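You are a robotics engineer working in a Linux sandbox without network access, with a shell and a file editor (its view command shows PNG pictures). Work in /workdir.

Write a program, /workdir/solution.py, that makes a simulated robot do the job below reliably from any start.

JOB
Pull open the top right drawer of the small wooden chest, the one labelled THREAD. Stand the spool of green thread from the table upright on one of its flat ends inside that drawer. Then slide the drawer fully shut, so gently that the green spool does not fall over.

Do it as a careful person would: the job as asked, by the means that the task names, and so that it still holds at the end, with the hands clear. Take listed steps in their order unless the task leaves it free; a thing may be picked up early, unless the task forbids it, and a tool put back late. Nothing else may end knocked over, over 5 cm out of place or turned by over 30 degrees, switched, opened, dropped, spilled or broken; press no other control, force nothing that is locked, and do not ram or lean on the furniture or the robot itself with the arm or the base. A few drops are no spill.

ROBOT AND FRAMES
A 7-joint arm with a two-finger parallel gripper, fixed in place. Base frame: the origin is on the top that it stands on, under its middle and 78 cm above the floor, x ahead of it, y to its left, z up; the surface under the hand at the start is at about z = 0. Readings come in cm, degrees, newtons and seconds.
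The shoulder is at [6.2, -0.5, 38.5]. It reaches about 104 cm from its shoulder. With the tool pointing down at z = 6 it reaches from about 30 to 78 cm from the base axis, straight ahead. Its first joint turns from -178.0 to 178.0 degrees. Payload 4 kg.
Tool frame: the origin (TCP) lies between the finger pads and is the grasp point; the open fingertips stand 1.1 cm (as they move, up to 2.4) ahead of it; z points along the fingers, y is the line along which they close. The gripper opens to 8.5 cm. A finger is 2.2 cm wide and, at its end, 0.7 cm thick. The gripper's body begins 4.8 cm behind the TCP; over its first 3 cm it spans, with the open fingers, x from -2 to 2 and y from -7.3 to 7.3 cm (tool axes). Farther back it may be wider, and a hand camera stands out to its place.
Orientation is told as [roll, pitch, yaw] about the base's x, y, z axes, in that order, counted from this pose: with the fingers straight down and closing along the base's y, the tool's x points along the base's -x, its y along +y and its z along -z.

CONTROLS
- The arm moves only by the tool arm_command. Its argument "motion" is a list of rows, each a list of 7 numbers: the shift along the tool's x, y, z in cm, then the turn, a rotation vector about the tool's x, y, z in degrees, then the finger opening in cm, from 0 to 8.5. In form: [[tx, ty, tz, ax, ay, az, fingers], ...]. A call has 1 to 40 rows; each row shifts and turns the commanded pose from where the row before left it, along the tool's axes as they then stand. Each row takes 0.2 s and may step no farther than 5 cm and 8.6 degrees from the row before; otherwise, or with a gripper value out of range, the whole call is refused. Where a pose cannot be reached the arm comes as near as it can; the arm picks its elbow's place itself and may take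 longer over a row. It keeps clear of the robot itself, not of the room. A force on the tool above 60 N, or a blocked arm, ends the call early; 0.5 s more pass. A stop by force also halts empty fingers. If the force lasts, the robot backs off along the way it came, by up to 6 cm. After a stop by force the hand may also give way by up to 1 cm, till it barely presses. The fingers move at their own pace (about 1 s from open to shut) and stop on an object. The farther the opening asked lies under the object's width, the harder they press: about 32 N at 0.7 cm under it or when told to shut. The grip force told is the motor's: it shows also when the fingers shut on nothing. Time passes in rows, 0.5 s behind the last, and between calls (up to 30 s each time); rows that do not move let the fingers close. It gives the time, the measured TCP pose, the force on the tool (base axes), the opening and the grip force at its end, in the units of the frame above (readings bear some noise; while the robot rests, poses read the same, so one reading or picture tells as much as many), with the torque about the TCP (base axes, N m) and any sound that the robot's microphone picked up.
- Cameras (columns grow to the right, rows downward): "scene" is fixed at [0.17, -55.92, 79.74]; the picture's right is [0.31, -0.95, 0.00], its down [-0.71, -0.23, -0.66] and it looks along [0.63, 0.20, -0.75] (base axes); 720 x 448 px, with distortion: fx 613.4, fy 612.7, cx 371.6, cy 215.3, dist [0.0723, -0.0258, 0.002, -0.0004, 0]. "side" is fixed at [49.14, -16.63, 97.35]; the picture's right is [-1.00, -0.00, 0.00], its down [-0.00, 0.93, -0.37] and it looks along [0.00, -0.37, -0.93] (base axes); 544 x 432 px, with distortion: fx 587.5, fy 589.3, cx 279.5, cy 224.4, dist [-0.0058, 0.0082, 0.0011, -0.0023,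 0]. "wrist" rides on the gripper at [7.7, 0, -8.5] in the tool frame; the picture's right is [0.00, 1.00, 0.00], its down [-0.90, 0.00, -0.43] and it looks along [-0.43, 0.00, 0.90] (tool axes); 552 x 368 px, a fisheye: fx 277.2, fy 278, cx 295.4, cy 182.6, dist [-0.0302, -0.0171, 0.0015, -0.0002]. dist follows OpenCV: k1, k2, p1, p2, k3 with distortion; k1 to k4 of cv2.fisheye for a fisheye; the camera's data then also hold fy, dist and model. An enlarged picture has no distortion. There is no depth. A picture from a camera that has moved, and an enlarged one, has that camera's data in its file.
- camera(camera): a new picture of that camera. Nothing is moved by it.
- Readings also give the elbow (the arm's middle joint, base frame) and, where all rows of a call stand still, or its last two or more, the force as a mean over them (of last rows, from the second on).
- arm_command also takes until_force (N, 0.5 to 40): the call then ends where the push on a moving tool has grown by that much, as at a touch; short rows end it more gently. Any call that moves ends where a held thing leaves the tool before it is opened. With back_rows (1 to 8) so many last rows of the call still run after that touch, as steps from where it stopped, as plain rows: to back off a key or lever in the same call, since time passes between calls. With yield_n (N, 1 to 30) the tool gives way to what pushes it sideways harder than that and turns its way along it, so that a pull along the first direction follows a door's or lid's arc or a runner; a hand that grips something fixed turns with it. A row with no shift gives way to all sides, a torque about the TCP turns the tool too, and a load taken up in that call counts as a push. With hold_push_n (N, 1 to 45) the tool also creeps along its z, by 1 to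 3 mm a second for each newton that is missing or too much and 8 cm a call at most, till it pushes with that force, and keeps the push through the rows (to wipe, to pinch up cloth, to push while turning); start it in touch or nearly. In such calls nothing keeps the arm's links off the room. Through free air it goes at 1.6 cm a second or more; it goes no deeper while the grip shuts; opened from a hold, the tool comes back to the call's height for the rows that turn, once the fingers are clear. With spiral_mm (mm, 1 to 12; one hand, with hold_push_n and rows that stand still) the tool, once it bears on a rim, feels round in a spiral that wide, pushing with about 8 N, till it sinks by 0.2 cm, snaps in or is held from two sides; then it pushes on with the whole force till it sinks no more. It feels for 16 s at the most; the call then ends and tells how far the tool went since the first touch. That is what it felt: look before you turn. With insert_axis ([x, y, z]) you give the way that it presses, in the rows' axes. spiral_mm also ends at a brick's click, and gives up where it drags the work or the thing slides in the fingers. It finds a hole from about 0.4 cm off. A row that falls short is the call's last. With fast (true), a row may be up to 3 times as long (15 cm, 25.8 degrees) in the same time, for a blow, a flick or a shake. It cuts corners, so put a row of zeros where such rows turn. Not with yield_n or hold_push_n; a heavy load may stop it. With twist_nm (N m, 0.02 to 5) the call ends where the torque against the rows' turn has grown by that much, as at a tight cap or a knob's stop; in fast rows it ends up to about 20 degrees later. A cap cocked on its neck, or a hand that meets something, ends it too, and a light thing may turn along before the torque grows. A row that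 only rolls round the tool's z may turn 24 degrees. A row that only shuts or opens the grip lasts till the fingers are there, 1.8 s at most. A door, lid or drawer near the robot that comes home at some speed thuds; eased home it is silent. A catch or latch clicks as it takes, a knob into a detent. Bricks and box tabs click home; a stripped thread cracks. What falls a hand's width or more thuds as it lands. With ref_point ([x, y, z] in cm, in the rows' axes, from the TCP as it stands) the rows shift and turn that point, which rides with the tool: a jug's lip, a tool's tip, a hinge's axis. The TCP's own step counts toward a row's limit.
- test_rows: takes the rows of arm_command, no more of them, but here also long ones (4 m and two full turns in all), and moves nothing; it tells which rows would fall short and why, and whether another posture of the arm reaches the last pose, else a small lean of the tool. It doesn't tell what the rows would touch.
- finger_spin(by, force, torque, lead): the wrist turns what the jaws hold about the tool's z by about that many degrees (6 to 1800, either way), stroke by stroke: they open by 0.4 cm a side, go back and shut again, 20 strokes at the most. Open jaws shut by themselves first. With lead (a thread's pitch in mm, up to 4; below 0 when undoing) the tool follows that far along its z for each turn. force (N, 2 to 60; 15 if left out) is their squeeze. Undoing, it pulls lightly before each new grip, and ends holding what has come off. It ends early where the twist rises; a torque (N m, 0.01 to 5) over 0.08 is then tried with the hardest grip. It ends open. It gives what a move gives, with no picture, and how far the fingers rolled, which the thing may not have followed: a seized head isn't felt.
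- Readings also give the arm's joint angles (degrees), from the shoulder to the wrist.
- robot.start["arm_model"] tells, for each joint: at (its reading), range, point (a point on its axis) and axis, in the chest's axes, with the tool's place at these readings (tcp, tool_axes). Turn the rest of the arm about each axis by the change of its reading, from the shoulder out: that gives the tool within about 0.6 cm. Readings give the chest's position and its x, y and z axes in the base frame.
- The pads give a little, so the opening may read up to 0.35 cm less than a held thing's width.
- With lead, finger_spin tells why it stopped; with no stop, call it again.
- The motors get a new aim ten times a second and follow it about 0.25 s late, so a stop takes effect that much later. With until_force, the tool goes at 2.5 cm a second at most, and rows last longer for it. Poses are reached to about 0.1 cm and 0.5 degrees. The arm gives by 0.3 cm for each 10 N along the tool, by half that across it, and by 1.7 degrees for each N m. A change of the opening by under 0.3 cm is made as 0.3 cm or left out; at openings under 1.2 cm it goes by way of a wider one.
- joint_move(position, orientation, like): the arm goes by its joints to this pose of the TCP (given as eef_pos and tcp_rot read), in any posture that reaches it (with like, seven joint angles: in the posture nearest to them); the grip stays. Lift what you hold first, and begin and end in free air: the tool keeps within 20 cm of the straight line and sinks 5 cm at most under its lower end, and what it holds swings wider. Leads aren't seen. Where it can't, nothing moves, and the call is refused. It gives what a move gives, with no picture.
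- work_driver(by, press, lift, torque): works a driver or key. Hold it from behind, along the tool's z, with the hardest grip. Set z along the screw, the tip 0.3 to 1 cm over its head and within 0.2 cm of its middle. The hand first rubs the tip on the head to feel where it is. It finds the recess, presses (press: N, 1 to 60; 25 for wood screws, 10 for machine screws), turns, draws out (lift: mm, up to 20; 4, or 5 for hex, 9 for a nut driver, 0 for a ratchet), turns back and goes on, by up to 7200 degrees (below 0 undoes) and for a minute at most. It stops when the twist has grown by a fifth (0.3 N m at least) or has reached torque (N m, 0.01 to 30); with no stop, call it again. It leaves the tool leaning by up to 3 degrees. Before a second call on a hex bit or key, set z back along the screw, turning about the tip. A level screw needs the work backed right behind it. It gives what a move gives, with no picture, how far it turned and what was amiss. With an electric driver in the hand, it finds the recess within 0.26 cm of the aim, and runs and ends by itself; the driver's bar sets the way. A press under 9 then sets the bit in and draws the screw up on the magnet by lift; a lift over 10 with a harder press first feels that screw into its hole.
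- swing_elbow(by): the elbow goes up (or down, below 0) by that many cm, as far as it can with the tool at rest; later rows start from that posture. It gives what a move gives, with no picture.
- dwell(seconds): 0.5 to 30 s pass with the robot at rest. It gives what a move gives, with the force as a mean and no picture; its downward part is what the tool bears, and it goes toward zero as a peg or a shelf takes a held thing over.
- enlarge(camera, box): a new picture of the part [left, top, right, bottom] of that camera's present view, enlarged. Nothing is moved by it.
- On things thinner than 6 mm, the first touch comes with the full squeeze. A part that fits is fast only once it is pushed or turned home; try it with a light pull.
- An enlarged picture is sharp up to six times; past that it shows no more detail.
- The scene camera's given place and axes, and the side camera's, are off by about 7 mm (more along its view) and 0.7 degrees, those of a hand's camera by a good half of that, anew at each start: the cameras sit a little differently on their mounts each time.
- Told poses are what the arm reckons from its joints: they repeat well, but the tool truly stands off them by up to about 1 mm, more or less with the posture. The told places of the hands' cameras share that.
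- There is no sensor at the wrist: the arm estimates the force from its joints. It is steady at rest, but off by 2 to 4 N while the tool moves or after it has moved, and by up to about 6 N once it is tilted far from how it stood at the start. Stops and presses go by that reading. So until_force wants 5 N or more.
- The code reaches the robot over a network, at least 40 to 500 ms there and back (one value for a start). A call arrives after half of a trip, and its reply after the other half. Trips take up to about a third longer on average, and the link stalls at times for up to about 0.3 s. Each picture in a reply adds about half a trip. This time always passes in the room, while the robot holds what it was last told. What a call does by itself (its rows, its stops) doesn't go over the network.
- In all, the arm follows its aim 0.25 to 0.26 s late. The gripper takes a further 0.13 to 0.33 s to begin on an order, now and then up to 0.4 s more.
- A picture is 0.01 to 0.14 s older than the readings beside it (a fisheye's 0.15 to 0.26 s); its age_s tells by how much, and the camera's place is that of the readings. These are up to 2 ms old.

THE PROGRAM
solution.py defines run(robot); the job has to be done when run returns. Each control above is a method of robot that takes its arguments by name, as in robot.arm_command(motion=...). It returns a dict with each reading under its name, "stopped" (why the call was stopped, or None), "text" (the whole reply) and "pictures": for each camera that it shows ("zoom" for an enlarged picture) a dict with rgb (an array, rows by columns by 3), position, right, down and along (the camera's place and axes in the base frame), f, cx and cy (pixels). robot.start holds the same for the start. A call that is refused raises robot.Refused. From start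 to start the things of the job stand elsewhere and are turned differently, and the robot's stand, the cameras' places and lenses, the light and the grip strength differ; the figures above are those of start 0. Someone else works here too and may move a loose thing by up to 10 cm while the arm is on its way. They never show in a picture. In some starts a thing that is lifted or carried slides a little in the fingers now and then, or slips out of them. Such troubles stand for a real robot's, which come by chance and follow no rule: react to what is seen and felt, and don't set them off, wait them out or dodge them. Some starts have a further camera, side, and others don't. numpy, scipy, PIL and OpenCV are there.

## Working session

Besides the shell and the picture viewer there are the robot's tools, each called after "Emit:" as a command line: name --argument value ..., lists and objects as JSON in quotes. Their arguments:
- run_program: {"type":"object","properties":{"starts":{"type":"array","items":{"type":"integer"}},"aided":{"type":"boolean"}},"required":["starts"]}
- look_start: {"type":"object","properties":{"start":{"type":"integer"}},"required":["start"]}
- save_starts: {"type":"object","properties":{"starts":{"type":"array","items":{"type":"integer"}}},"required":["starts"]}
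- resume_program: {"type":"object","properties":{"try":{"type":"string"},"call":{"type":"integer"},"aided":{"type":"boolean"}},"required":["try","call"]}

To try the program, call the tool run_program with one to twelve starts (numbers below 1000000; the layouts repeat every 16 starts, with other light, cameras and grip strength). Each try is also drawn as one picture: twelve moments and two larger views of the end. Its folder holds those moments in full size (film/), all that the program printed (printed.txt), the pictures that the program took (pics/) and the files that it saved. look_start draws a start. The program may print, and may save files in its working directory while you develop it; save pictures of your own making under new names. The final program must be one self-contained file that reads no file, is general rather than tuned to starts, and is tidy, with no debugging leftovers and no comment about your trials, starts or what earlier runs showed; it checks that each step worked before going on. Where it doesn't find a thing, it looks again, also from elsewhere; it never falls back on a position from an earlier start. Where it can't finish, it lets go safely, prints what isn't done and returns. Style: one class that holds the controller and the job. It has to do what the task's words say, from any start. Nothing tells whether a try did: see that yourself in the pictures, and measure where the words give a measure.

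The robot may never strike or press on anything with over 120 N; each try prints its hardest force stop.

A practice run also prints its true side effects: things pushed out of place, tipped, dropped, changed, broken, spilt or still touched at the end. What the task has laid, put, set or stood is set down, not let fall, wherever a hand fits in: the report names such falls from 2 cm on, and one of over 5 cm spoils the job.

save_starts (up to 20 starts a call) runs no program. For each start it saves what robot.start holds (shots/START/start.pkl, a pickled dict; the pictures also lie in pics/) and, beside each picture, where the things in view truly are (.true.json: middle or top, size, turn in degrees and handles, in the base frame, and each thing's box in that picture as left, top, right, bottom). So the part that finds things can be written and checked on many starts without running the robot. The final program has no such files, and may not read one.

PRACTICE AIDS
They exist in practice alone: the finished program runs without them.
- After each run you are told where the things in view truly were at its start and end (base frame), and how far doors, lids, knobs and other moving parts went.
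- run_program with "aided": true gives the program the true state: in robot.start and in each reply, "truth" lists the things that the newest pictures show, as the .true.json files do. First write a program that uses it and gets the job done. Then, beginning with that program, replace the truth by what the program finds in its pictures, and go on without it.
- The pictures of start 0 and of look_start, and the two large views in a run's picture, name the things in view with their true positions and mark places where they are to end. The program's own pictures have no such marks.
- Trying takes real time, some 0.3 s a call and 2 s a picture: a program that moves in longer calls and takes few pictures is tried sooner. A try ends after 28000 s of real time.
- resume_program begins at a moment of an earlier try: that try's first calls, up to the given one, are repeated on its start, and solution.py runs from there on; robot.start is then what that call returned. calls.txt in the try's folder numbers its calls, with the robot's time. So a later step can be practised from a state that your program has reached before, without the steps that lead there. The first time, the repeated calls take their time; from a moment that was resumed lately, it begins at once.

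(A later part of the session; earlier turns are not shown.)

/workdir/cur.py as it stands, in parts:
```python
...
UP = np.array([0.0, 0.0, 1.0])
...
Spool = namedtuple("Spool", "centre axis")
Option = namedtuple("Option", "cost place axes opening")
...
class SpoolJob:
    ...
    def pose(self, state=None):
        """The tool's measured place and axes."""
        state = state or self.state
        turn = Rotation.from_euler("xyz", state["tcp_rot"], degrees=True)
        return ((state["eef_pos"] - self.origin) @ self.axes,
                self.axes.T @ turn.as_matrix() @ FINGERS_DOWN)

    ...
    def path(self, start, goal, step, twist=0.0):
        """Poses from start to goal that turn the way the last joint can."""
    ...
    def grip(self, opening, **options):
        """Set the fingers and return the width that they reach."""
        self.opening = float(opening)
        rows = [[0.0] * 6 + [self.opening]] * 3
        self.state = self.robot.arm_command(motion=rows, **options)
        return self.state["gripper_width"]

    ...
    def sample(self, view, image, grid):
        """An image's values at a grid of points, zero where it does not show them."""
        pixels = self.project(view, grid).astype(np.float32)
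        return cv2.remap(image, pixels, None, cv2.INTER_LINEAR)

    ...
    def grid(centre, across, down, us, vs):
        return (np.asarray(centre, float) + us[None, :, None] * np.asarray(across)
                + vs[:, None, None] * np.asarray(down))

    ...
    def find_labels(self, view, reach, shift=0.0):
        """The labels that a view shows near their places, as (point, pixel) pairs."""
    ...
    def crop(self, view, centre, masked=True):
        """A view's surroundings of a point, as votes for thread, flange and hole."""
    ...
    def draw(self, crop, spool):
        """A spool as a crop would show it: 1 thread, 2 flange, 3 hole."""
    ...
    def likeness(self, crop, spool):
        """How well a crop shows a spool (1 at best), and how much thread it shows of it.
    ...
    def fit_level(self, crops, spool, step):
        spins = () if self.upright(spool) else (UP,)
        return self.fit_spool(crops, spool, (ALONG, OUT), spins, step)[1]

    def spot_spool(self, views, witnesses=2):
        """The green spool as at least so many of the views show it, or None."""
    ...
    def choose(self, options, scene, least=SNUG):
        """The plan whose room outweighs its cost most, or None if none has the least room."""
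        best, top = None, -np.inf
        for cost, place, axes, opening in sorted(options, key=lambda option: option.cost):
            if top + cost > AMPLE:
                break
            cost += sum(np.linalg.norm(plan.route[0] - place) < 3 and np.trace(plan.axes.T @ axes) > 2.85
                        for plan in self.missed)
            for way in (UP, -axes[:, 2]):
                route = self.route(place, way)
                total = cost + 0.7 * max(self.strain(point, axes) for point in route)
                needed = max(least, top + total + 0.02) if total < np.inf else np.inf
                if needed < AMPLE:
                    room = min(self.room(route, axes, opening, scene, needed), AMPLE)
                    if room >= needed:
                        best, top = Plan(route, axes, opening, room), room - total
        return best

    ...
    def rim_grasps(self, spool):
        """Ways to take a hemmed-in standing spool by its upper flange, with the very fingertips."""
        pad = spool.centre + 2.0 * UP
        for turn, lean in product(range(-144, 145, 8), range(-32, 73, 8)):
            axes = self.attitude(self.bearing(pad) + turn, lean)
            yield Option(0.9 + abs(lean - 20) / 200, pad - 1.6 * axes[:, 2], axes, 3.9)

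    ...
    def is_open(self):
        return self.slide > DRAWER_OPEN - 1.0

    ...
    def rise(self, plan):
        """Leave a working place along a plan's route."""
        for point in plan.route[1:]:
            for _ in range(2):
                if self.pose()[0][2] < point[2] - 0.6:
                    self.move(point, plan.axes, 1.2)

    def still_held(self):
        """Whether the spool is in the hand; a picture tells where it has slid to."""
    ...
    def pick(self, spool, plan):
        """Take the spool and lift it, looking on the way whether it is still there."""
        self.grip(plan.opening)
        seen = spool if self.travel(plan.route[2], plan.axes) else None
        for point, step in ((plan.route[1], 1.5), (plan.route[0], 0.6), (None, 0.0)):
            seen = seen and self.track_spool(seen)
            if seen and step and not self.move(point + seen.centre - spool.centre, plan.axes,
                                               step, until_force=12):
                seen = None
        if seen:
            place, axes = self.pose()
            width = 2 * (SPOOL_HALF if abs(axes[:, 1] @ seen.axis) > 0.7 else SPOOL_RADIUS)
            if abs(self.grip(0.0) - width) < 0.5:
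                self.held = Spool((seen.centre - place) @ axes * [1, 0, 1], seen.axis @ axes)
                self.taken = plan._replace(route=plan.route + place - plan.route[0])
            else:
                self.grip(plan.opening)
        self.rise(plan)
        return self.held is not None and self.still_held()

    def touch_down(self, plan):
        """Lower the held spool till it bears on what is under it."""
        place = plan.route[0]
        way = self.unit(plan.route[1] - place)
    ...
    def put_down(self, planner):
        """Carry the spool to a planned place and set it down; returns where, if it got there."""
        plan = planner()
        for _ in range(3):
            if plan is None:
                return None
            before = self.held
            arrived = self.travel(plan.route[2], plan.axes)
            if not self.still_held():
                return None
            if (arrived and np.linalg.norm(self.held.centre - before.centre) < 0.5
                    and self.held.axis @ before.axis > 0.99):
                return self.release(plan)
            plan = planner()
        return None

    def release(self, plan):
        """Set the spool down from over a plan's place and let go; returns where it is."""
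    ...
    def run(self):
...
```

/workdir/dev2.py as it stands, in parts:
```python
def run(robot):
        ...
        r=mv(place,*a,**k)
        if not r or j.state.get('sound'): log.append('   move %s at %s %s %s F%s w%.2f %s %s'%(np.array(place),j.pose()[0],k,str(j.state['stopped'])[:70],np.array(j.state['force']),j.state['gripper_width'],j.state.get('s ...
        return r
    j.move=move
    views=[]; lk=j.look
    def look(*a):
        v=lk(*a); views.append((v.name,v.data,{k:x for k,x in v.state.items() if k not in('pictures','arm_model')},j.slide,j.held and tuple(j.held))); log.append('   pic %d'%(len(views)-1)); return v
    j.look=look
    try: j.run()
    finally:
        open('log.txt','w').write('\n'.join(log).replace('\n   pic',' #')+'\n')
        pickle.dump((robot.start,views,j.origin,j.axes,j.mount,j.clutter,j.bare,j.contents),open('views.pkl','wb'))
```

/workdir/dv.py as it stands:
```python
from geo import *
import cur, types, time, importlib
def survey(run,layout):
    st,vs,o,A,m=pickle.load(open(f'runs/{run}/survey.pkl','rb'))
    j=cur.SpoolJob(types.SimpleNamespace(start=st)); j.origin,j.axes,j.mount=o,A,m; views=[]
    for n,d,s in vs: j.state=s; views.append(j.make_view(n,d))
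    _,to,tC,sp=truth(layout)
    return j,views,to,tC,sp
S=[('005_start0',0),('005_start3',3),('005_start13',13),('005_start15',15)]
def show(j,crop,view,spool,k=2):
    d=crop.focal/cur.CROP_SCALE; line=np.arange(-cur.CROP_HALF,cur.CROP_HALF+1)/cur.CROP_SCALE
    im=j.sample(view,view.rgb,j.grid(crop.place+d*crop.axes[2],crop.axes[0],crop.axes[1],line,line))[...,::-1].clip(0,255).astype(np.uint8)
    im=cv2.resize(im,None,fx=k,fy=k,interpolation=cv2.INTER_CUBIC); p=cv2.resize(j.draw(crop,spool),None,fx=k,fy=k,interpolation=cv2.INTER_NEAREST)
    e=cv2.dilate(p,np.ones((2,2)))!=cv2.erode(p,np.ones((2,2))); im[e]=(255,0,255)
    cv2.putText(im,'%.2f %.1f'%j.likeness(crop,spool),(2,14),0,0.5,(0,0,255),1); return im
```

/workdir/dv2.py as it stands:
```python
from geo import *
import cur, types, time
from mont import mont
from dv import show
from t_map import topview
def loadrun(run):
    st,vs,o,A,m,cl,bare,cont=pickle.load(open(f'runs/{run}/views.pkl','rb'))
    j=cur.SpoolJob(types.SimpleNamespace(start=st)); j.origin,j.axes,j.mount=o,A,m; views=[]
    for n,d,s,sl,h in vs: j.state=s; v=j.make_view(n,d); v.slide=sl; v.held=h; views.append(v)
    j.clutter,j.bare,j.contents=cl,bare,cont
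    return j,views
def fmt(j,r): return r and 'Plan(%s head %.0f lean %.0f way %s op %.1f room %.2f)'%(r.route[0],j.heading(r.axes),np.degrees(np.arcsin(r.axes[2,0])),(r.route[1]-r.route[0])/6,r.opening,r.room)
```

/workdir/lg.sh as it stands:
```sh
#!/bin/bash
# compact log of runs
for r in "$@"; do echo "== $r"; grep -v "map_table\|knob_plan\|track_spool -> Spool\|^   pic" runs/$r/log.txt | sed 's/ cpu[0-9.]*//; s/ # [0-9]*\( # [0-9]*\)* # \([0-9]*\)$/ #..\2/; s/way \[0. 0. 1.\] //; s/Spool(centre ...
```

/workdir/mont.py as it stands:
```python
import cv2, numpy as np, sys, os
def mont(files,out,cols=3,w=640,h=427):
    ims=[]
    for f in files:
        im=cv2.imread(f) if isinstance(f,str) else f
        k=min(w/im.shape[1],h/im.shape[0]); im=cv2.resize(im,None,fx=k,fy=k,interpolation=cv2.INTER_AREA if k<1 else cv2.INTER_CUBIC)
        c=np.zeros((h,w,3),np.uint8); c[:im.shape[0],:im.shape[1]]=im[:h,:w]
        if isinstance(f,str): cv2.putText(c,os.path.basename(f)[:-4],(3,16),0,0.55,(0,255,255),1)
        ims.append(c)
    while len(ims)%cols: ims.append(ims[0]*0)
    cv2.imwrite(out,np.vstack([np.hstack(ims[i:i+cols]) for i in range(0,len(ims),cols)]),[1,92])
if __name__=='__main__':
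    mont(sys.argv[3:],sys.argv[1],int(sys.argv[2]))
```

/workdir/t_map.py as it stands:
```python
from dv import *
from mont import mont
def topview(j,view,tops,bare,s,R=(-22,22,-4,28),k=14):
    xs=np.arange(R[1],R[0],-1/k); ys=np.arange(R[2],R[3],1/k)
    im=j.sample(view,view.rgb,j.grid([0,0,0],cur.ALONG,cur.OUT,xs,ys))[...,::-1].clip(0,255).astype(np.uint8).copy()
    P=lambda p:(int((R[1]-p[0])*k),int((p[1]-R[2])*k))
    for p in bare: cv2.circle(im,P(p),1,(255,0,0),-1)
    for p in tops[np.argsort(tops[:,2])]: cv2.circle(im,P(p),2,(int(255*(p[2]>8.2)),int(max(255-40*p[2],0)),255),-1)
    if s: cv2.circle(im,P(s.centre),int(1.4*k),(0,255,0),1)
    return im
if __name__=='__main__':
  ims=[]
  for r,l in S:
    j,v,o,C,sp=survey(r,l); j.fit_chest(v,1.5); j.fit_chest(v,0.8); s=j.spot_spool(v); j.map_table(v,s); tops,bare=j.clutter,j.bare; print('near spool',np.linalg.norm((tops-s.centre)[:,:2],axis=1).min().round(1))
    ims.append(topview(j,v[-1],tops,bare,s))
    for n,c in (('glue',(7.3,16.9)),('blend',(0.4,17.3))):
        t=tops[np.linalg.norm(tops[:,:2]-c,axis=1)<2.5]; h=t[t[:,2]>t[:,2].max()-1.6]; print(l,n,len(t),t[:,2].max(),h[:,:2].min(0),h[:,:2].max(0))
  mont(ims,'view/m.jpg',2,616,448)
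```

```bash
cd /workdir && python3 - <<'E'
def sub(f,a,b):
    s=open(f).read(); assert s.count(a)==1,(f,a,s.count(a)); open(f,'w').write(s.replace(a,b))
sub('src/g_plan.py','Option(0.9 + abs(lean - 20) / 200','Option(0.6 + abs(lean - 20) / 200')
sub('src/g_plan.py','cost + 0.7 * max(','cost + 0.6 * max(')
sub('src/h_steps.py','''        self.rise(plan)
        return self.held is not None and self.still_held()
''','''        self.rise(plan)
        if self.held and self.still_held():
            return True
        self.missed.append(plan)
        return False
''')
sub('src/h_steps.py','''                return self.release(plan)
            plan = planner()
''','''                return self.release(plan)
            if not arrived:
                self.missed.append(plan)
            plan = planner()
''')
s=open('dev2.py').read()
hook='''    LAY={1:(-10.1,15.4),10:(-6.9,9.6),11:(-9.1,11.8),13:(4.3,12.5),6:(-5.4,8.9),3:(-4.7,7.9),8:(-8.8,10.3),14:(-3,11.4),7:(-7.7,8.3),4:(4.6,10.5)}
    SC={1:('table',35,4),10:('pick',0,0),11:('drawer',0,0),13:('rim',0,0),6:('pick2',0,0),3:('drawer',25,5),8:('table',40,9),14:('drawer',-20,4),7:('pick2',30,0),4:('pick',30,0)}
    st=SimpleNamespace(sc=None,done=False,last=None)
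    ss=j.spot_spool
    def spot(*a,**k):
        r=ss(*a,**k)
        if r and st.sc is None:
            st.sc=SC[min(LAY,key=lambda l:np.linalg.norm(r.centre[:2]-LAY[l]))]; log.append('SCENARIO %s'%(st.sc,))
        return r
    j.spot_spool=spot
    sg=j.standing_grasps
    j.standing_grasps=lambda s,l: [] if st.sc[0]=='rim' and not st.done else sg(s,l)
    sh=j.still_held
    def held():
        p,ax=j.pose(); kind,tilt,down=st.sc
        over=abs(p[0])<3 and p[1]<9 and j.is_open()
        if not st.done and (kind in('pick','rim','table') or kind=='pick2' and j.is_open() or kind=='drawer' and over):
            st.done=True
            if kind!='rim':
                a2=ax@Rotation.from_euler('y',tilt,degrees=True).as_matrix()
                if tilt: mv(p,a2)
                if down: mv(p-(down if over else p[2]-4.4-down)*UP,a2,1.0)
                j.grip(4.5); log.append('DROP at %s %s'%(j.pose()[0],j.state.get('sound'))); mv(p,a2,1.5); mv(p,ax)
        return sh()
    j.still_held=held
    try: j.run()
'''
open('dev4.py','w').write(s.replace('    try: j.run()\n',hook))
E
./build.sh empty.py cur.py; ./build.sh dev4.py; python3 -c "import solution"
```

```text
(no output)
```

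Emit:
run_program --starts '[33,42,43,45]'

```text
start 33: the program ran to its end; ended at 403 s after 203 calls; force stops 0; side effects: none; picture: runs/011_start33/film.png
truly, at the start (base frame, cm): thread drawer middle [52.7, -64.6, 9.1], slid to 0.0 (shut 0.0, open 10.5); thread spool middle [42.6, -43.5, 2.2], turned 124.0 degrees; love stamp middle [37.7, -26.8, 0.8], turned 180.0 degrees; thank you stamp middle [36.9, -25.0, 0.8], turned 180.0 degrees; wish stamp middle [40.1, -32.6, 0.8], turned 180.0 degrees; sage ink lid middle [48.5, -32.0, 1.3], turned -175.0 degrees; clear stamp sheet middle [36.7, -30.8, 0.6], turned -156.0 degrees; second dandelion stamp middle [33.8, -28.0, 0.8], turned 180.0 degrees; big dandelion stamp middle [31.9, -27.9, 0.8], turned 180.0 degrees; sage ink pad middle [48.5, -32.0, 0.8], turned -175.0 degrees; blank black card middle [48.5, -21.5, 0.0], its own corners [[52.4, -18.0, 0.0], [44.2, -18.4, 0.0], [44.6, -25.0, 0.0], [52.8, -24.6, 0.0]], 100% lying open; puffball stamp middle [33.2, -33.3, 0.8], turned 180.0 degrees; ink blending tool middle [53.0, -41.5, 3.4], turned 180.0 degrees; coral ink lid middle [60.0, -32.0, 1.3], turned 176.0 degrees; flower mug sticker middle [26.8, -39.2, 0.8], turned -180.0 degrees; coral ink pad middle [60.0, -32.0, 0.8], turned 176.0 degrees
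truly, at the end (base frame, cm): thread drawer middle [52.7, -64.6, 9.1], slid to 0.0 (shut 0.0, open 10.5); thread spool middle [48.2, -43.3, 2.2], turned 125.0 degrees; ink blending tool middle [53.0, -41.5, 3.4], turned 180.0 degrees; glue stick middle [60.0, -42.0, 4.9], turned -180.0 degrees; sage ink lid middle [48.5, -32.0, 1.3], turned -175.0 degrees; sage ink pad middle [48.5, -32.0, 0.8], turned -175.0 degrees; wish stamp middle [40.1, -32.6, 0.8], turned 180.0 degrees; coral ink lid middle [60.0, -32.0, 1.3], turned 176.0 degrees; white card layer middle [31.9, -47.9, 0.6], its own corners [[35.2, -39.7, 0.7], [24.8, -42.6, 0.6], [28.5, -56.1, 0.6], [38.9, -53.2, 0.6]], 100% lying open; clear stamp sheet middle [36.7, -30.8, 0.6], turned -156.0 degrees; coral ink pad middle [60.0, -32.0, 0.8], turned 176.0 degrees; puffball stamp middle [33.2, -33.3, 0.8], turned 180.0 degrees; spare drawer middle [52.7, -64.6, 2.5], slid to 0.0 (shut 0.0, open 10.5); floral paper panel middle [28.3, -41.9, 0.7], its own corners [[32.5, -34.7, 0.6], [22.5, -35.9, 0.6], [24.1, -49.1, 0.7], [34.1, -47.9, 0.7]], 100% lying open; green dandelion panel middle [28.1, -42.1, 0.7], its own corners [[31.5, -36.1, 0.7], [23.9, -36.7, 0.7], [24.7, -48.0, 0.7], [32.4, -47.5, 0.7]], 100% lying open; love stamp middle [37.7, -26.8, 0.8], turned 180.0 degrees
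truly, parts that move: thread drawer slides from 0 (shut) to 105 (open) mm: 0 at the start, 0 to 98.3 on the way, 0 at the end; clips drawer slides from 0 (shut) to 105 (open) mm: 0 at the start, 0 to 0 on the way, 0 at the end; spare drawer slides from 0 (shut) to 105 (open) mm: 0 at the start, 0 to 0 on the way, 0 at the end; tags drawer slides from 0 (shut) to 105 (open) mm: 0 at the start, 0 to 0 on the way, 0 at the end; buttons drawer slides from 0 (shut) to 105 (open) mm: 0 at the start, 0 to 0 on the way, 0 at the end
Not done: opening the drawer, standing the green spool in it and shutting it (the green spool could not be stood in the drawer).

start 42: the program ran to its end; ended at 408 s after 207 calls; force stops 0; side effects: green thread tipped; picture: runs/011_start42/film.png
truly, at the start (base frame, cm): thread drawer middle [47.7, -59.6, 9.1], slid to 0.0 (shut 0.0, open 10.5); thread spool middle [40.8, -44.3, 2.2], turned -94.0 degrees; sage ink lid middle [43.5, -27.0, 1.3], turned -175.0 degrees; glue stick middle [55.0, -37.0, 4.9], turned -180.0 degrees; ink blending tool middle [48.0, -36.5, 3.4], turned 180.0 degrees; sage ink pad middle [43.5, -27.0, 0.8], turned -175.0 degrees; coral ink lid middle [55.0, -27.0, 1.3], turned 176.0 degrees; coral ink pad middle [55.0, -27.0, 0.8], turned 176.0 degrees; wish stamp middle [35.1, -27.6, 0.8], turned 180.0 degrees; blank black card middle [43.5, -16.5, 0.0], its own corners [[47.4, -13.0, 0.0], [39.2, -13.4, 0.0], [39.6, -20.0, 0.0], [47.8, -19.6, 0.0]], 100% lying open; love stamp middle [32.7, -21.8, 0.8], turned 180.0 degrees; clear stamp sheet middle [31.7, -25.8, 0.6], turned -156.0 degrees; thank you stamp middle [31.9, -20.0, 0.8], turned 180.0 degrees; blank cream card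 middle [55.0, -16.5, 0.0], its own corners [[59.7, -13.5, 0.0], [50.7, -12.9, 0.0], [50.3, -19.5, 0.0], [59.3, -20.1, 0.0]], 100% lying open; second dandelion stamp middle [28.8, -23.0, 0.8], turned 180.0 degrees; puffball stamp middle [28.2, -28.3, 0.8], turned 180.0 degrees
truly, at the end (base frame, cm): thread drawer middle [47.7, -59.6, 9.1], slid to 0.0 (shut 0.0, open 10.5); thread spool middle [47.7, -58.8, 9.9], turned -155.0 degrees; glue stick middle [55.0, -37.0, 4.9], turned -180.0 degrees; ink blending tool middle [48.0, -36.5, 3.4], turned 180.0 degrees; clips drawer middle [60.5, -59.6, 9.1], slid to 0.0 (shut 0.0, open 10.5); spare drawer middle [47.7, -59.6, 2.5], slid to -0.0 (shut 0.0, open 10.5); tags drawer middle [60.5, -59.6, 2.5], slid to 0.0 (shut 0.0, open 10.5); sage ink lid middle [43.5, -27.0, 1.3], turned -175.0 degrees; coral ink lid middle [55.0, -27.0, 1.3], turned 176.0 degrees; sage ink pad middle [43.5, -27.0, 0.8], turned -175.0 degrees; coral ink pad middle [55.0, -27.0, 0.8], turned 176.0 degrees; white card layer middle [26.9, -42.9, 0.6], its own corners [[30.2, -34.7, 0.7], [19.8, -37.6, 0.6], [23.5, -51.1, 0.6], [33.9, -48.2, 0.6]], 100% lying open; pen pot middle [31.5, -64.5, 4.9], turned 180.0 degrees; wish stamp middle [35.1, -27.6, 0.8], turned 180.0 degrees; buttons drawer middle [73.3, -59.6, 9.1], slid to 0.0 (shut 0.0, open 10.5); marker pen middle [70.0, -36.6, 0.9], turned 175.0 degrees
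truly, parts that move: thread drawer slides from 0 (shut) to 105 (open) mm: 0 at the start, 0 to 98.8 on the way, 0 at the end; spare drawer slides from 0 (shut) to 105 (open) mm: 0 at the start, 0 to 0 on the way, -0 at the end; clips drawer slides from 0 (shut) to 105 (open) mm: 0 at the start, 0 to 0 on the way, 0 at the end; tags drawer slides from 0 (shut) to 105 (open) mm: 0 at the start, 0 to 0 on the way, 0 at the end; buttons drawer slides from 0 (shut) to 105 (open) mm: 0 at the start, 0 to 0 on the way, 0 at the end; peg jaw turns from 0 (shut) to 9 (open) degrees: -0 at the start, -0 to -0 on the way, -0 at the end; peg jaw turns from 0 (shut) to 9 (open) degrees: -0 at the start, -0 to -0 on the way, -0 at the end
The green spool stands in the THREAD drawer, and the drawer is shut.

start 43: the program ran to its end; ended at 219 s after 105 calls; force stops 0; side effects: none; picture: runs/011_start43/film.png
truly, at the start (base frame, cm): thread drawer middle [-1.3, -82.9, 9.1], slid to 0.0 (shut 0.0, open 10.5); thread spool middle [4.6, -64.1, 2.2], turned -56.0 degrees; thread drawer top [-2.6, -84.2, 7.7], turned 135.0 degrees; left clip middle [-9.9, -31.6, 4.2], turned to 62.0 degrees (shut 0.0, open 95.0); flower mug sticker middle [-1.7, -46.7, 0.8], turned 135.0 degrees; green dandelion panel middle [-2.8, -49.6, 0.7], its own corners [[3.8, -47.8, 0.7], [-2.0, -42.8, 0.7], [-9.4, -51.5, 0.7], [-3.6, -56.5, 0.7]], 100% lying open; floral paper panel middle [-2.6, -49.6, 0.7], its own corners [[5.5, -47.5, 0.6], [-2.4, -41.3, 0.6], [-10.6, -51.8, 0.7], [-2.8, -58.0, 0.7]], 100% lying open; black birthday card middle [-18.4, -42.5, 0.6], its own corners [[-13.6, -40.3, 0.6], [-21.6, -38.3, 0.6], [-23.2, -44.7, 0.6], [-15.2, -46.7,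 0.6]], 100% lying open; white card layer middle [-4.3, -56.4, 0.6], its own corners [[3.9, -53.0, 0.7], [-5.5, -47.7, 0.6], [-12.4, -59.8, 0.6], [-3.0, -65.2, 0.6]], 100% lying open; champagne powder tub middle [-14.6, -29.7, 2.7], turned 158.0 degrees; puffball stamp middle [7.0, -47.0, 0.8], turned 135.0 degrees; right clip middle [-19.5, -27.8, 3.6], turned to 96.0 degrees (shut 0.0, open 95.0); big dandelion stamp middle [9.9, -42.3, 0.8], turned 135.0 degrees; dandelion seed stamp middle [9.8, -40.6, 0.8], turned 135.0 degrees; second dandelion stamp middle [11.2, -43.7, 0.8], turned 135.0 degrees; clear stamp sheet middle [11.2, -47.7, 0.6], turned 159.0 degrees
truly, at the end (base frame, cm): thread drawer middle [-1.3, -82.9, 9.1], slid to -0.0 (shut 0.0, open 10.5); thread spool middle [-0.7, -82.3, 9.9], turned -12.0 degrees; clips drawer middle [7.7, -92.0, 9.1], slid to 0.0 (shut 0.0, open 10.5); glue stick middle [19.8, -72.1, 4.9], turned 135.0 degrees; spare drawer middle [-1.3, -82.9, 2.5], slid to 0.0 (shut 0.0, open 10.5); ink blending tool middle [15.2, -66.8, 3.4], turned 135.0 degrees; tags drawer middle [7.7, -92.0, 2.5], slid to 0.0 (shut 0.0, open 10.5); spare gift tag middle [4.6, -91.4, 1.1], its own corners [[4.9, -87.8, 1.1], [0.0, -92.8, 1.1], [3.3, -96.0, 1.1], [8.2, -91.1, 1.1]], 100% lying open; pen pot middle [-16.3, -75.0, 4.9], turned 135.0 degrees; spare gift tag middle [8.3, -95.1, 1.1], its own corners [[8.6, -91.5, 1.1], [3.7, -96.4, 1.1], [6.9, -99.7, 1.1], [11.9, -94.8, 1.1]], 100% lying open; sage ink lid middle [18.7, -56.9, 1.3], turned 140.0 degrees; white card layer middle [-4.3, -56.4, 0.6], its own corners [[3.9, -53.0, 0.7], [-5.5, -47.7, 0.6], [-12.4, -59.8, 0.6], [-3.0, -65.2, 0.6]], 100% lying open; buttons drawer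 middle [16.8, -101.0, 9.1], slid to 0.0 (shut 0.0, open 10.5); coral ink lid middle [26.9, -65.1, 1.3], turned 131.0 degrees; sage ink pad middle [18.7, -56.9, 0.8], turned 140.0 degrees; coral ink pad middle [26.9, -65.1, 0.8], turned 131.0 degrees
truly, parts that move: thread drawer slides from 0 (shut) to 105 (open) mm: 0 at the start, 0 to 96.7 on the way, -0 at the end; left clip turns from 0 (shut) to 95 (open) degrees: 62 at the start, 62 to 62 on the way, 62 at the end; right clip turns from 0 (shut) to 95 (open) degrees: 96 at the start, 96 to 96 on the way, 96 at the end; clips drawer slides from 0 (shut) to 105 (open) mm: 0 at the start, 0 to 0 on the way, 0 at the end; spare drawer slides from 0 (shut) to 105 (open) mm: 0 at the start, 0 to 0 on the way, 0 at the end; tags drawer slides from 0 (shut) to 105 (open) mm: 0 at the start, 0 to 0 on the way, 0 at the end; buttons drawer slides from 0 (shut) to 105 (open) mm: 0 at the start, 0 to 0 on the way, 0 at the end
The green spool stands in the THREAD drawer, and the drawer is shut.

start 45: the program ran to its end; ended at 203 s after 104 calls; force stops 0; side effects: none; picture: runs/011_start45/film.png
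truly, at the start (base frame, cm): thread drawer middle [47.7, -59.6, 9.1], slid to 0.0 (shut 0.0, open 10.5); thread spool middle [52.0, -41.4, 2.2], turned 95.0 degrees; thread drawer top [47.7, -61.4, 7.7], turned 180.0 degrees; thread spool middle [60.0, -3.0, 2.2], turned 180.0 degrees; blank cream card middle [55.0, -16.5, 0.0], its own corners [[59.7, -13.5, 0.0], [50.7, -12.9, 0.0], [50.3, -19.5, 0.0], [59.3, -20.1, 0.0]], 100% lying open; blank black card middle [43.5, -16.5, 0.0], its own corners [[47.4, -13.0, 0.0], [39.2, -13.4, 0.0], [39.6, -20.0, 0.0], [47.8, -19.6, 0.0]], 100% lying open; kraft gift tag middle [66.5, -16.0, 0.0], its own corners [[69.1, -13.5, 0.0], [62.1, -14.0, 0.0], [62.5, -18.6, 0.0], [69.4, -18.1, 0.0]], 100% lying open; coral ink lid middle [55.0, -27.0, 1.3], turned 176.0 degrees; coral ink pad middle [55.0, -27.0, 0.8], turned 176.0 degrees; thanks wood stamp middle [66.0, -25.5, 1.3], turned -174.0 degrees; sage ink lid middle [43.5, -27.0, 1.3], turned -175.0 degrees; sage ink pad middle [43.5, -27.0, 0.8], turned -175.0 degrees; white gift tag middle [77.5, -16.0, 0.0], its own corners [[80.5, -14.0, 0.0], [73.5, -13.4, 0.0], [73.1, -18.0, 0.0], [80.1, -18.6, 0.0]], 100% lying open; thank you stamp middle [31.9, -20.0, 0.8], turned 180.0 degrees; love stamp middle [32.7, -21.8, 0.8], turned 180.0 degrees; hello stamp middle [34.1, -23.9, 0.8], turned 180.0 degrees
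truly, at the end (base frame, cm): thread drawer middle [47.7, -59.6, 9.1], slid to 0.0 (shut 0.0, open 10.5); thread spool middle [47.8, -59.4, 9.9], turned -64.0 degrees; glue stick middle [55.0, -37.0, 4.9], turned 180.0 degrees; ink blending tool middle [48.0, -36.5, 3.4], turned 180.0 degrees; clips drawer middle [60.5, -59.6, 9.1], slid to 0.0 (shut 0.0, open 10.5); spare drawer middle [47.7, -59.6, 2.5], slid to 0.0 (shut 0.0, open 10.5); tags drawer middle [60.5, -59.6, 2.5], slid to 0.0 (shut 0.0, open 10.5); sage ink lid middle [43.5, -27.0, 1.3], turned -175.0 degrees; coral ink lid middle [55.0, -27.0, 1.3], turned 176.0 degrees; sage ink pad middle [43.5, -27.0, 0.8], turned -175.0 degrees; coral ink pad middle [55.0, -27.0, 0.8], turned 176.0 degrees; white card layer middle [26.9, -42.9, 0.6], its own corners [[30.2, -34.7, 0.7], [19.8, -37.6, 0.6], [23.5, -51.1, 0.6], [33.9, -48.2, 0.6]], 100% lying open; pen pot middle [31.5, -64.5, 4.9], turned 180.0 degrees; wish stamp middle [35.1, -27.6, 0.8], turned 180.0 degrees; buttons drawer middle [73.3, -59.6, 9.1], slid to 0.0 (shut 0.0, open 10.5); marker pen middle [70.0, -36.6, 0.9], turned 175.0 degrees
truly, parts that move: thread drawer slides from 0 (shut) to 105 (open) mm: 0 at the start, 0 to 95.8 on the way, 0 at the end; clips drawer slides from 0 (shut) to 105 (open) mm: 0 at the start, 0 to 0 on the way, 0 at the end; spare drawer slides from 0 (shut) to 105 (open) mm: 0 at the start, 0 to 0 on the way, 0 at the end; tags drawer slides from 0 (shut) to 105 (open) mm: 0 at the start, 0 to 0 on the way, 0 at the end; buttons drawer slides from 0 (shut) to 105 (open) mm: 0 at the start, 0 to 0 on the way, 0 at the end
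The green spool stands in the THREAD drawer, and the drawer is shut.
```

```bash
cd /workdir && cat > lg2.sh <<'E'
#!/bin/bash
for r in "$@"; do ./lg.sh $r | grep -v "unflip\|touch_down\|map_drawer\|find_chest\|push_home\|until_force': 6\|'step': 0.15\|pick -> True" | sed 's/, (\[0., 0., 1.\]))/ UP/; s/way \[[^]]*\] //; s/ -> / /; s/Plan//; s/measure_//' | cut -c1-120; done
E
chmod +x lg2.sh; ./lg2.sh 011_start33 | head -24; ./lg2.sh 011_start42
```

```text
== 011_start33
20s slide True 0.00
20s spot_spool ([-10.15, 15.42, 2.15]) UP 
SCENARIO ('table', 35, 4)
20s plan_grasp ([-10.13 15.61 4.42] head 86 lean 20 op 5.0 room 2.00) 
46s slide True 9.89 # 7
60s track_spool None 
63s pick False #..15
80s spot_spool ([-4.57, 15.57, 2.15]) UP 
80s plan_grasp ([-5.53 15.95 5.38] head 159 lean 40 op 3.9 room 2.00) 
80s plan_grasp ([-4.76 15.58 4.42] head 180 lean 20 op 5.0 room 2.00) # 16
99s track_spool None 
101s pick False #..23
122s spot_spool ([-4.53, 15.55, 2.15]) UP 
122s plan_grasp ([-4.44 15.71 4.42] head 60 lean 20 op 5.0 room 0.46) 
122s plan_grasp ([-4.72 15.55 4.42] head 180 lean 20 op 5.0 room 2.00) 
151s slide True 0.03 #..29
166s spot_spool ([-4.54, 15.58, 2.15]) UP 
166s plan_grasp ([-4.73 15.58 4.42] head 180 lean 20 op 5.0 room 2.00) # 30
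176s track_spool None 
176s pick False #..35
193s spot_spool ([-4.56, 15.56, 2.15]) UP 
193s plan_grasp ([-4.73 15.46 4.42] head -150 lean 20 op 5.0 room 2.00) # 36
205s track_spool None 
== 011_start42
20s slide True 0.00
20s spot_spool ([-6.93, 9.54, 2.15]) UP 
SCENARIO ('pick', 0, 0)
20s plan_grasp ([-6.91 9.73 4.42] head 84 lean 20 op 5.0 room 2.00) # 6
DROP at [-6.97 9.75 19.56] None
52s still_held False None
52s pick False #..13
65s spot_spool ([-10.45, 2.95, 1.4 ]), ([ 0.97, -0.23, 0. ])) 
65s plan_grasp ([-11.29 3.14 2.93] head -13 lean -35 op 5.0 room 2.00) # 14
86s track_spool None 
91s pick False #..21
108s spot_spool ([-10.52, 2.96, 1.4 ]), ([ 0.97, -0.24, 0. ])) 
108s plan_grasp ([-11.6 3.23 2.75] head 166 lean 48 op 5.0 room 2.00) # 22
136s still_held True ([-0.75, 0. , 2.25]), ([0.4 , 0.11, 0.91]))
136s plan_on_table ([-10.06 15.75 3.89] head 12 lean -24 op 4.2 room 2.00) # 26
147s still_held True ([-0.65, 0. , 2.05]), ([0.4 , 0.11, 0.91]))
166s release [-8.66 15.95 2.24] #..31
182s spot_spool ([-10.17, 15.72, 2.15]) UP 
182s plan_grasp ([-10.1 15.89 4.42] head 70 lean 20 op 5.0 room 2.00) 
204s slide True 9.90 # 33
218s track_spool None 
221s pick False #..41
238s spot_spool ([-9.25, 7.22, 2.15]) UP 
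238s plan_grasp ([-9.6 7.19 4.32] head -175 lean 40 op 5.0 room 2.00) 
238s plan_grasp ([-9.22 7.4 4.42] head 80 lean 20 op 5.0 room 2.00) # 42
266s still_held True ([-1.21, 0. , 1.53]), ([ 0.76, 0. , -0.65]))
266s plan_in_drawer None 
266s plan_on_table ([-9.77 13.06 4.06] head -156 lean 49 op 4.2 room 2.00) # 46
271s still_held True ([-0.83, 0. , 2.01]), ([ 0.53, 0. , -0.85]))
271s plan_on_table ([-9.79 16.34 4.29] head -169 lean 32 op 4.2 room 2.00) # 47
275s still_held True ([-0.83, 0. , 2.01]), ([ 0.53, 0. , -0.85]))
293s release [-9.45 16.34 2.42] #..53
314s spot_spool ([-9.8 , 16.3 , 2.15]) UP 
314s plan_grasp ([-9.98 16.27 4.42] head -169 lean 20 op 5.0 room 2.00) 
314s plan_grasp ([-9.66 16.43 4.42] head 41 lean 20 op 5.0 room 2.00) # 54
340s still_held True ([-0.58, 0. , 2.28]), ([ 0.35, -0. , -0.94]))
340s plan_in_drawer ([-0.06 5.35 12.19] head 101 lean 20 op 4.2 room 0.93) # 58
346s still_held True ([-0.58, 0. , 2.48]), ([ 0.35, -0. , -0.94]))
362s release [0.02 5.05 9.65] #..64
379s spot_spool ([-0.01, 5.02, 9.85]) UP 
406s slide True 0.00
```

```bash
cd /workdir && ./lg2.sh 011_start33 | tail -n +25 | grep "plan_grasp\|track" | cut -c1-90 | head -8; cat > t4.py <<'E'
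from dv2 import *
ims=[]
def tr(run,k,sp):
    j,v=loadrun(run); x=v[k]; j.slide=x.slide; crop=j.crop(x,sp.centre); seen=j.fit_level([crop],sp,0.4)
    print(run,k,'tcp',j.pose(x.state)[0],'shown %.2f'%crop.shown[j.draw(crop,sp)>0].mean(),seen.centre,seen.axis,np.array(j.likeness(crop,seen)))
    ims.append(show(j,crop,x,seen,2)); ims.append(cv2.resize((np.dstack([crop.shown*.3,crop.green,crop.hole])*255).astype(np.uint8),None,fx=2,fy=2,interpolation=0))
s=cur.Spool(np.array([-4.55,15.57,2.15]),cur.UP)
for k in (16,30,36): tr('011_start33',k,s)
s=cur.Spool(np.array([-10.45,2.95,1.4]),j_:=np.array([.973,-.23,0]))
for k in (14,15,16): tr('011_start42',k,s)
mont(ims,'view/m.jpg',6,226,226)
E
python3 t4.py
```

```text
223s plan_grasp ([-4.46 15.62 4.44] head 30 lean 12 op 5.0 room 1.80) # 42
232s track_spool None 
246s plan_grasp ([-4.55 15.6 4.45] head -165 lean 0 op 5.0 room 2.00) # 48
257s track_spool None 
274s plan_grasp ([-4.9 15.46 4.32] head -165 lean 40 op 5.0 room 2.00) # 54
286s track_spool None 
304s plan_grasp ([-4.32 15.57 5.73] head 7 lean 8 op 3.9 room 2.00) # 60
314s track_spool None 
011_start33 16 tcp [-5.49 15.91 19.51] shown 1.00 [-4.55 15.67  2.15] [0. 0. 1.] [1.16 0.  ]
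011_start33 30 tcp [-4.72 15.57 19.49] shown 1.00 [-4.55 15.67  2.15] [0. 0. 1.] [-0.28  0.  ]
011_start33 36 tcp [-4.69 15.53 19.46] shown 1.00 [-4.55 15.67  2.15] [0. 0. 1.] [-0.14  0.  ]
011_start42 14 tcp [-11.31   3.03  19.51] shown 1.00 [-10.29   3.29   1.4 ] [ 0.93 -0.37  0.  ] [0.57 5.88]
011_start42 15 tcp [-11.1    3.6    8.91] shown 1.00 [-9.97  3.22  1.4 ] [ 0.92 -0.39  0.  ] [0.46 3.28]
011_start42 16 tcp [-10.72   3.43   2.93] shown 1.00 [-8.58  3.09  1.4 ] [ 0.97 -0.25  0.  ] [0.34 0.09]
```

View /workdir/view/m.jpg

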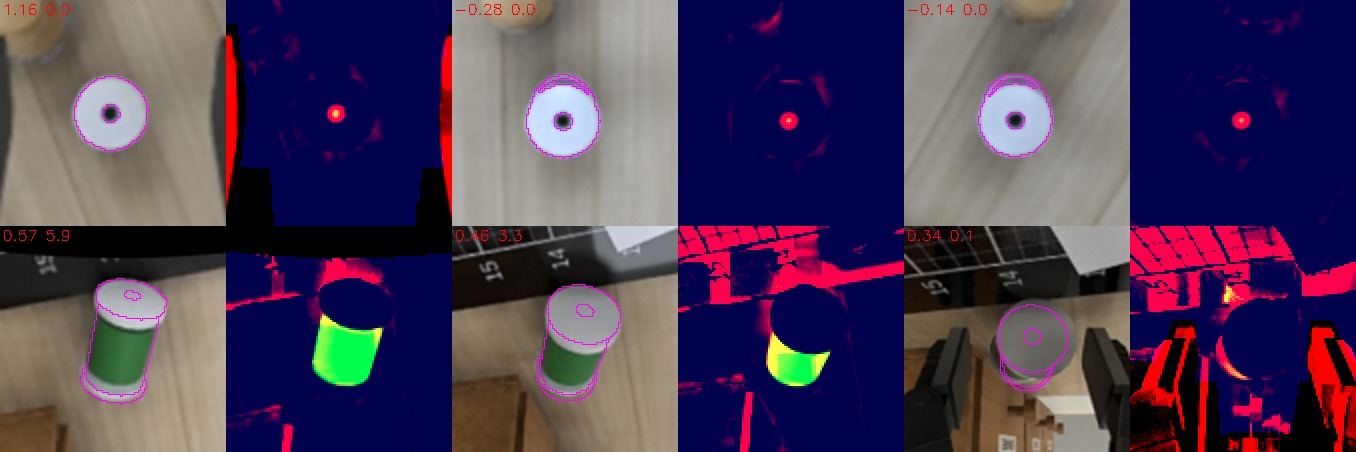

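```bash
cd /workdir && cat > t5.py <<'E'
from dv2 import *
import os,re
def tint(px): l=np.log(px+8.); return (l-l[...,1:2])[...,[0,2]]
for run in sorted(os.listdir('runs')):
    if not os.path.exists(f'runs/{run}/views.pkl') or run<'007': continue
    j,v=loadrun(run); s=j.spot_spool(v[:6]); lab=[];fl=[];old=[]
    for x in v[:6]:
        raw=x.data['rgb'].astype(np.float32)
        px=np.concatenate([j.sample(x,raw,j.grid(l,cur.ALONG,cur.UP,np.linspace(-2.2,2.2,45),np.linspace(-.4,.4,9))).reshape(-1,3) for l,_ in j.find_labels(x,0.8)] or [np.zeros((0,3))])
        if len(px): lab.append(np.median(tint(px[px[:,2]>np.percentile(px[:,2],60)]),0))
        f=j.sample(x,raw,(s.centre+[0,0,2.15]+0.85*np.c_[cur.CIRCLE,np.zeros(24)])[None])[0]; fl.append(np.median(tint(f),0))
        g=np.median(x.rgb[150:200,250:300]/np.maximum(raw[150:200,250:300],1),axis=(0,1)); old.append(-np.log(g)[[0,2]])
    allg=np.array([-np.log(np.median(x.rgb[150:200,250:300]/np.maximum(x.data['rgb'][150:200,250:300],1),axis=(0,1)))[[0,2]] for x in v if x.name=='wrist'])
    print(run,'flange',np.median(fl,0),'label-fl',np.median(lab,0)-np.median(fl,0),'sd',np.std(lab,0).max().round(2),'old-fl',np.median(old,0)-np.median(fl,0),'worst',np.abs((allg-np.median(fl,0))@[1,-1]).max().round(2))
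E
python3 t5.py
```

```text
007_start15 flange [ 0.05 -0.05] label-fl [ 0.05 -0.06] sd 0.0 old-fl [ 0.01 -0.02] worst 0.05
007_start16 flange [ 0.06 -0.08] label-fl [ 0.04 -0.05] sd 0.0 old-fl [ 0.01 -0.01] worst 0.04
007_start20 flange [-0.   -0.05] label-fl [ 0.05 -0.07] sd 0.0 old-fl [ 0.02 -0.02] worst 0.05
007_start29 flange [ 0.05 -0.05] label-fl [ 0.06 -0.07] sd 0.0 old-fl [ 0.01 -0.02] worst 0.05
008_start18 flange [-0.02  0.01] label-fl [ 0.04 -0.05] sd 0.0 old-fl [ 0.01 -0.01] worst 0.04
008_start19 flange [ 0.05 -0.05] label-fl [ 0.05 -0.07] sd 0.0 old-fl [ 0.01 -0.02] worst 0.04
008_start21 flange [-0.01 -0.  ] label-fl [ 0.06 -0.07] sd 0.0 old-fl [ 0.01 -0.02] worst 0.12
008_start22 flange [ 0.02 -0.04] label-fl [ 0.05 -0.06] sd 0.0 old-fl [ 0.01 -0.01] worst 0.05
008_start23 flange [ 0.02 -0.04] label-fl [ 0.05 -0.06] sd 0.0 old-fl [ 0.01 -0.01] worst 0.05
008_start24 flange [ 0.03 -0.11] label-fl [ 0.05 -0.06] sd 0.01 old-fl [ 0.01 -0.02] worst 0.04
009_start17 flange [ 0.09 -0.07] label-fl [ 0.05 -0.06] sd 0.0 old-fl [ 0.01 -0.01] worst 0.04
009_start25 flange [-0.01  0.  ] label-fl [ 0.05 -0.06] sd 0.0 old-fl [ 0.01 -0.02] worst 0.05
009_start26 flange [ 0.04 -0.04] label-fl [ 0.05 -0.07] sd 0.0 old-fl [ 0.01 -0.02] worst 0.05
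009_start27 flange [ 0.02 -0.01] label-fl [ 0.05 -0.06] sd 0.0 old-fl [ 0.01 -0.01] worst 0.04
009_start28 flange [ 0.08 -0.06] label-fl [ 0.05 -0.06] sd 0.0 old-fl [ 0.01 -0.02] worst 0.04
009_start30 flange [-0.02 -0.06] label-fl [ 0.05 -0.06] sd 0.0 old-fl [ 0.01 -0.01] worst 0.04
009_start31 flange [ 0.   -0.03] label-fl [ 0.06 -0.08] sd 0.01 old-fl [ 0.02 -0.03] worst 0.07
009_start39 flange [0.   0.02] label-fl [ 0.05 -0.06] sd 0.0 old-fl [ 0.01 -0.02] worst 0.05
010_start15 flange [ 0.04 -0.05] label-fl [ 0.05 -0.05] sd 0.0 old-fl [ 0.02 -0.02] worst 0.05
010_start28 flange [ 0.08 -0.06] label-fl [ 0.05 -0.06] sd 0.0 old-fl [ 0.01 -0.02] worst 0.05
011_start33 flange [-0.02  0.02] label-fl [ 0.06 -0.07] sd 0.0 old-fl [ 0.02 -0.03] worst 0.25
011_start42 flange [ 0.01 -0.05] label-fl [ 0.05 -0.06] sd 0.0 old-fl [ 0.01 -0.02] worst 0.06
011_start43 flange [ 0.03 -0.04] label-fl [ 0.05 -0.06] sd 0.0 old-fl [ 0.01 -0.01] worst 0.04
011_start45 flange [ 0.03 -0.04] label-fl [ 0.05 -0.05] sd 0.01 old-fl [ 0.01 -0.01] worst 0.04
```

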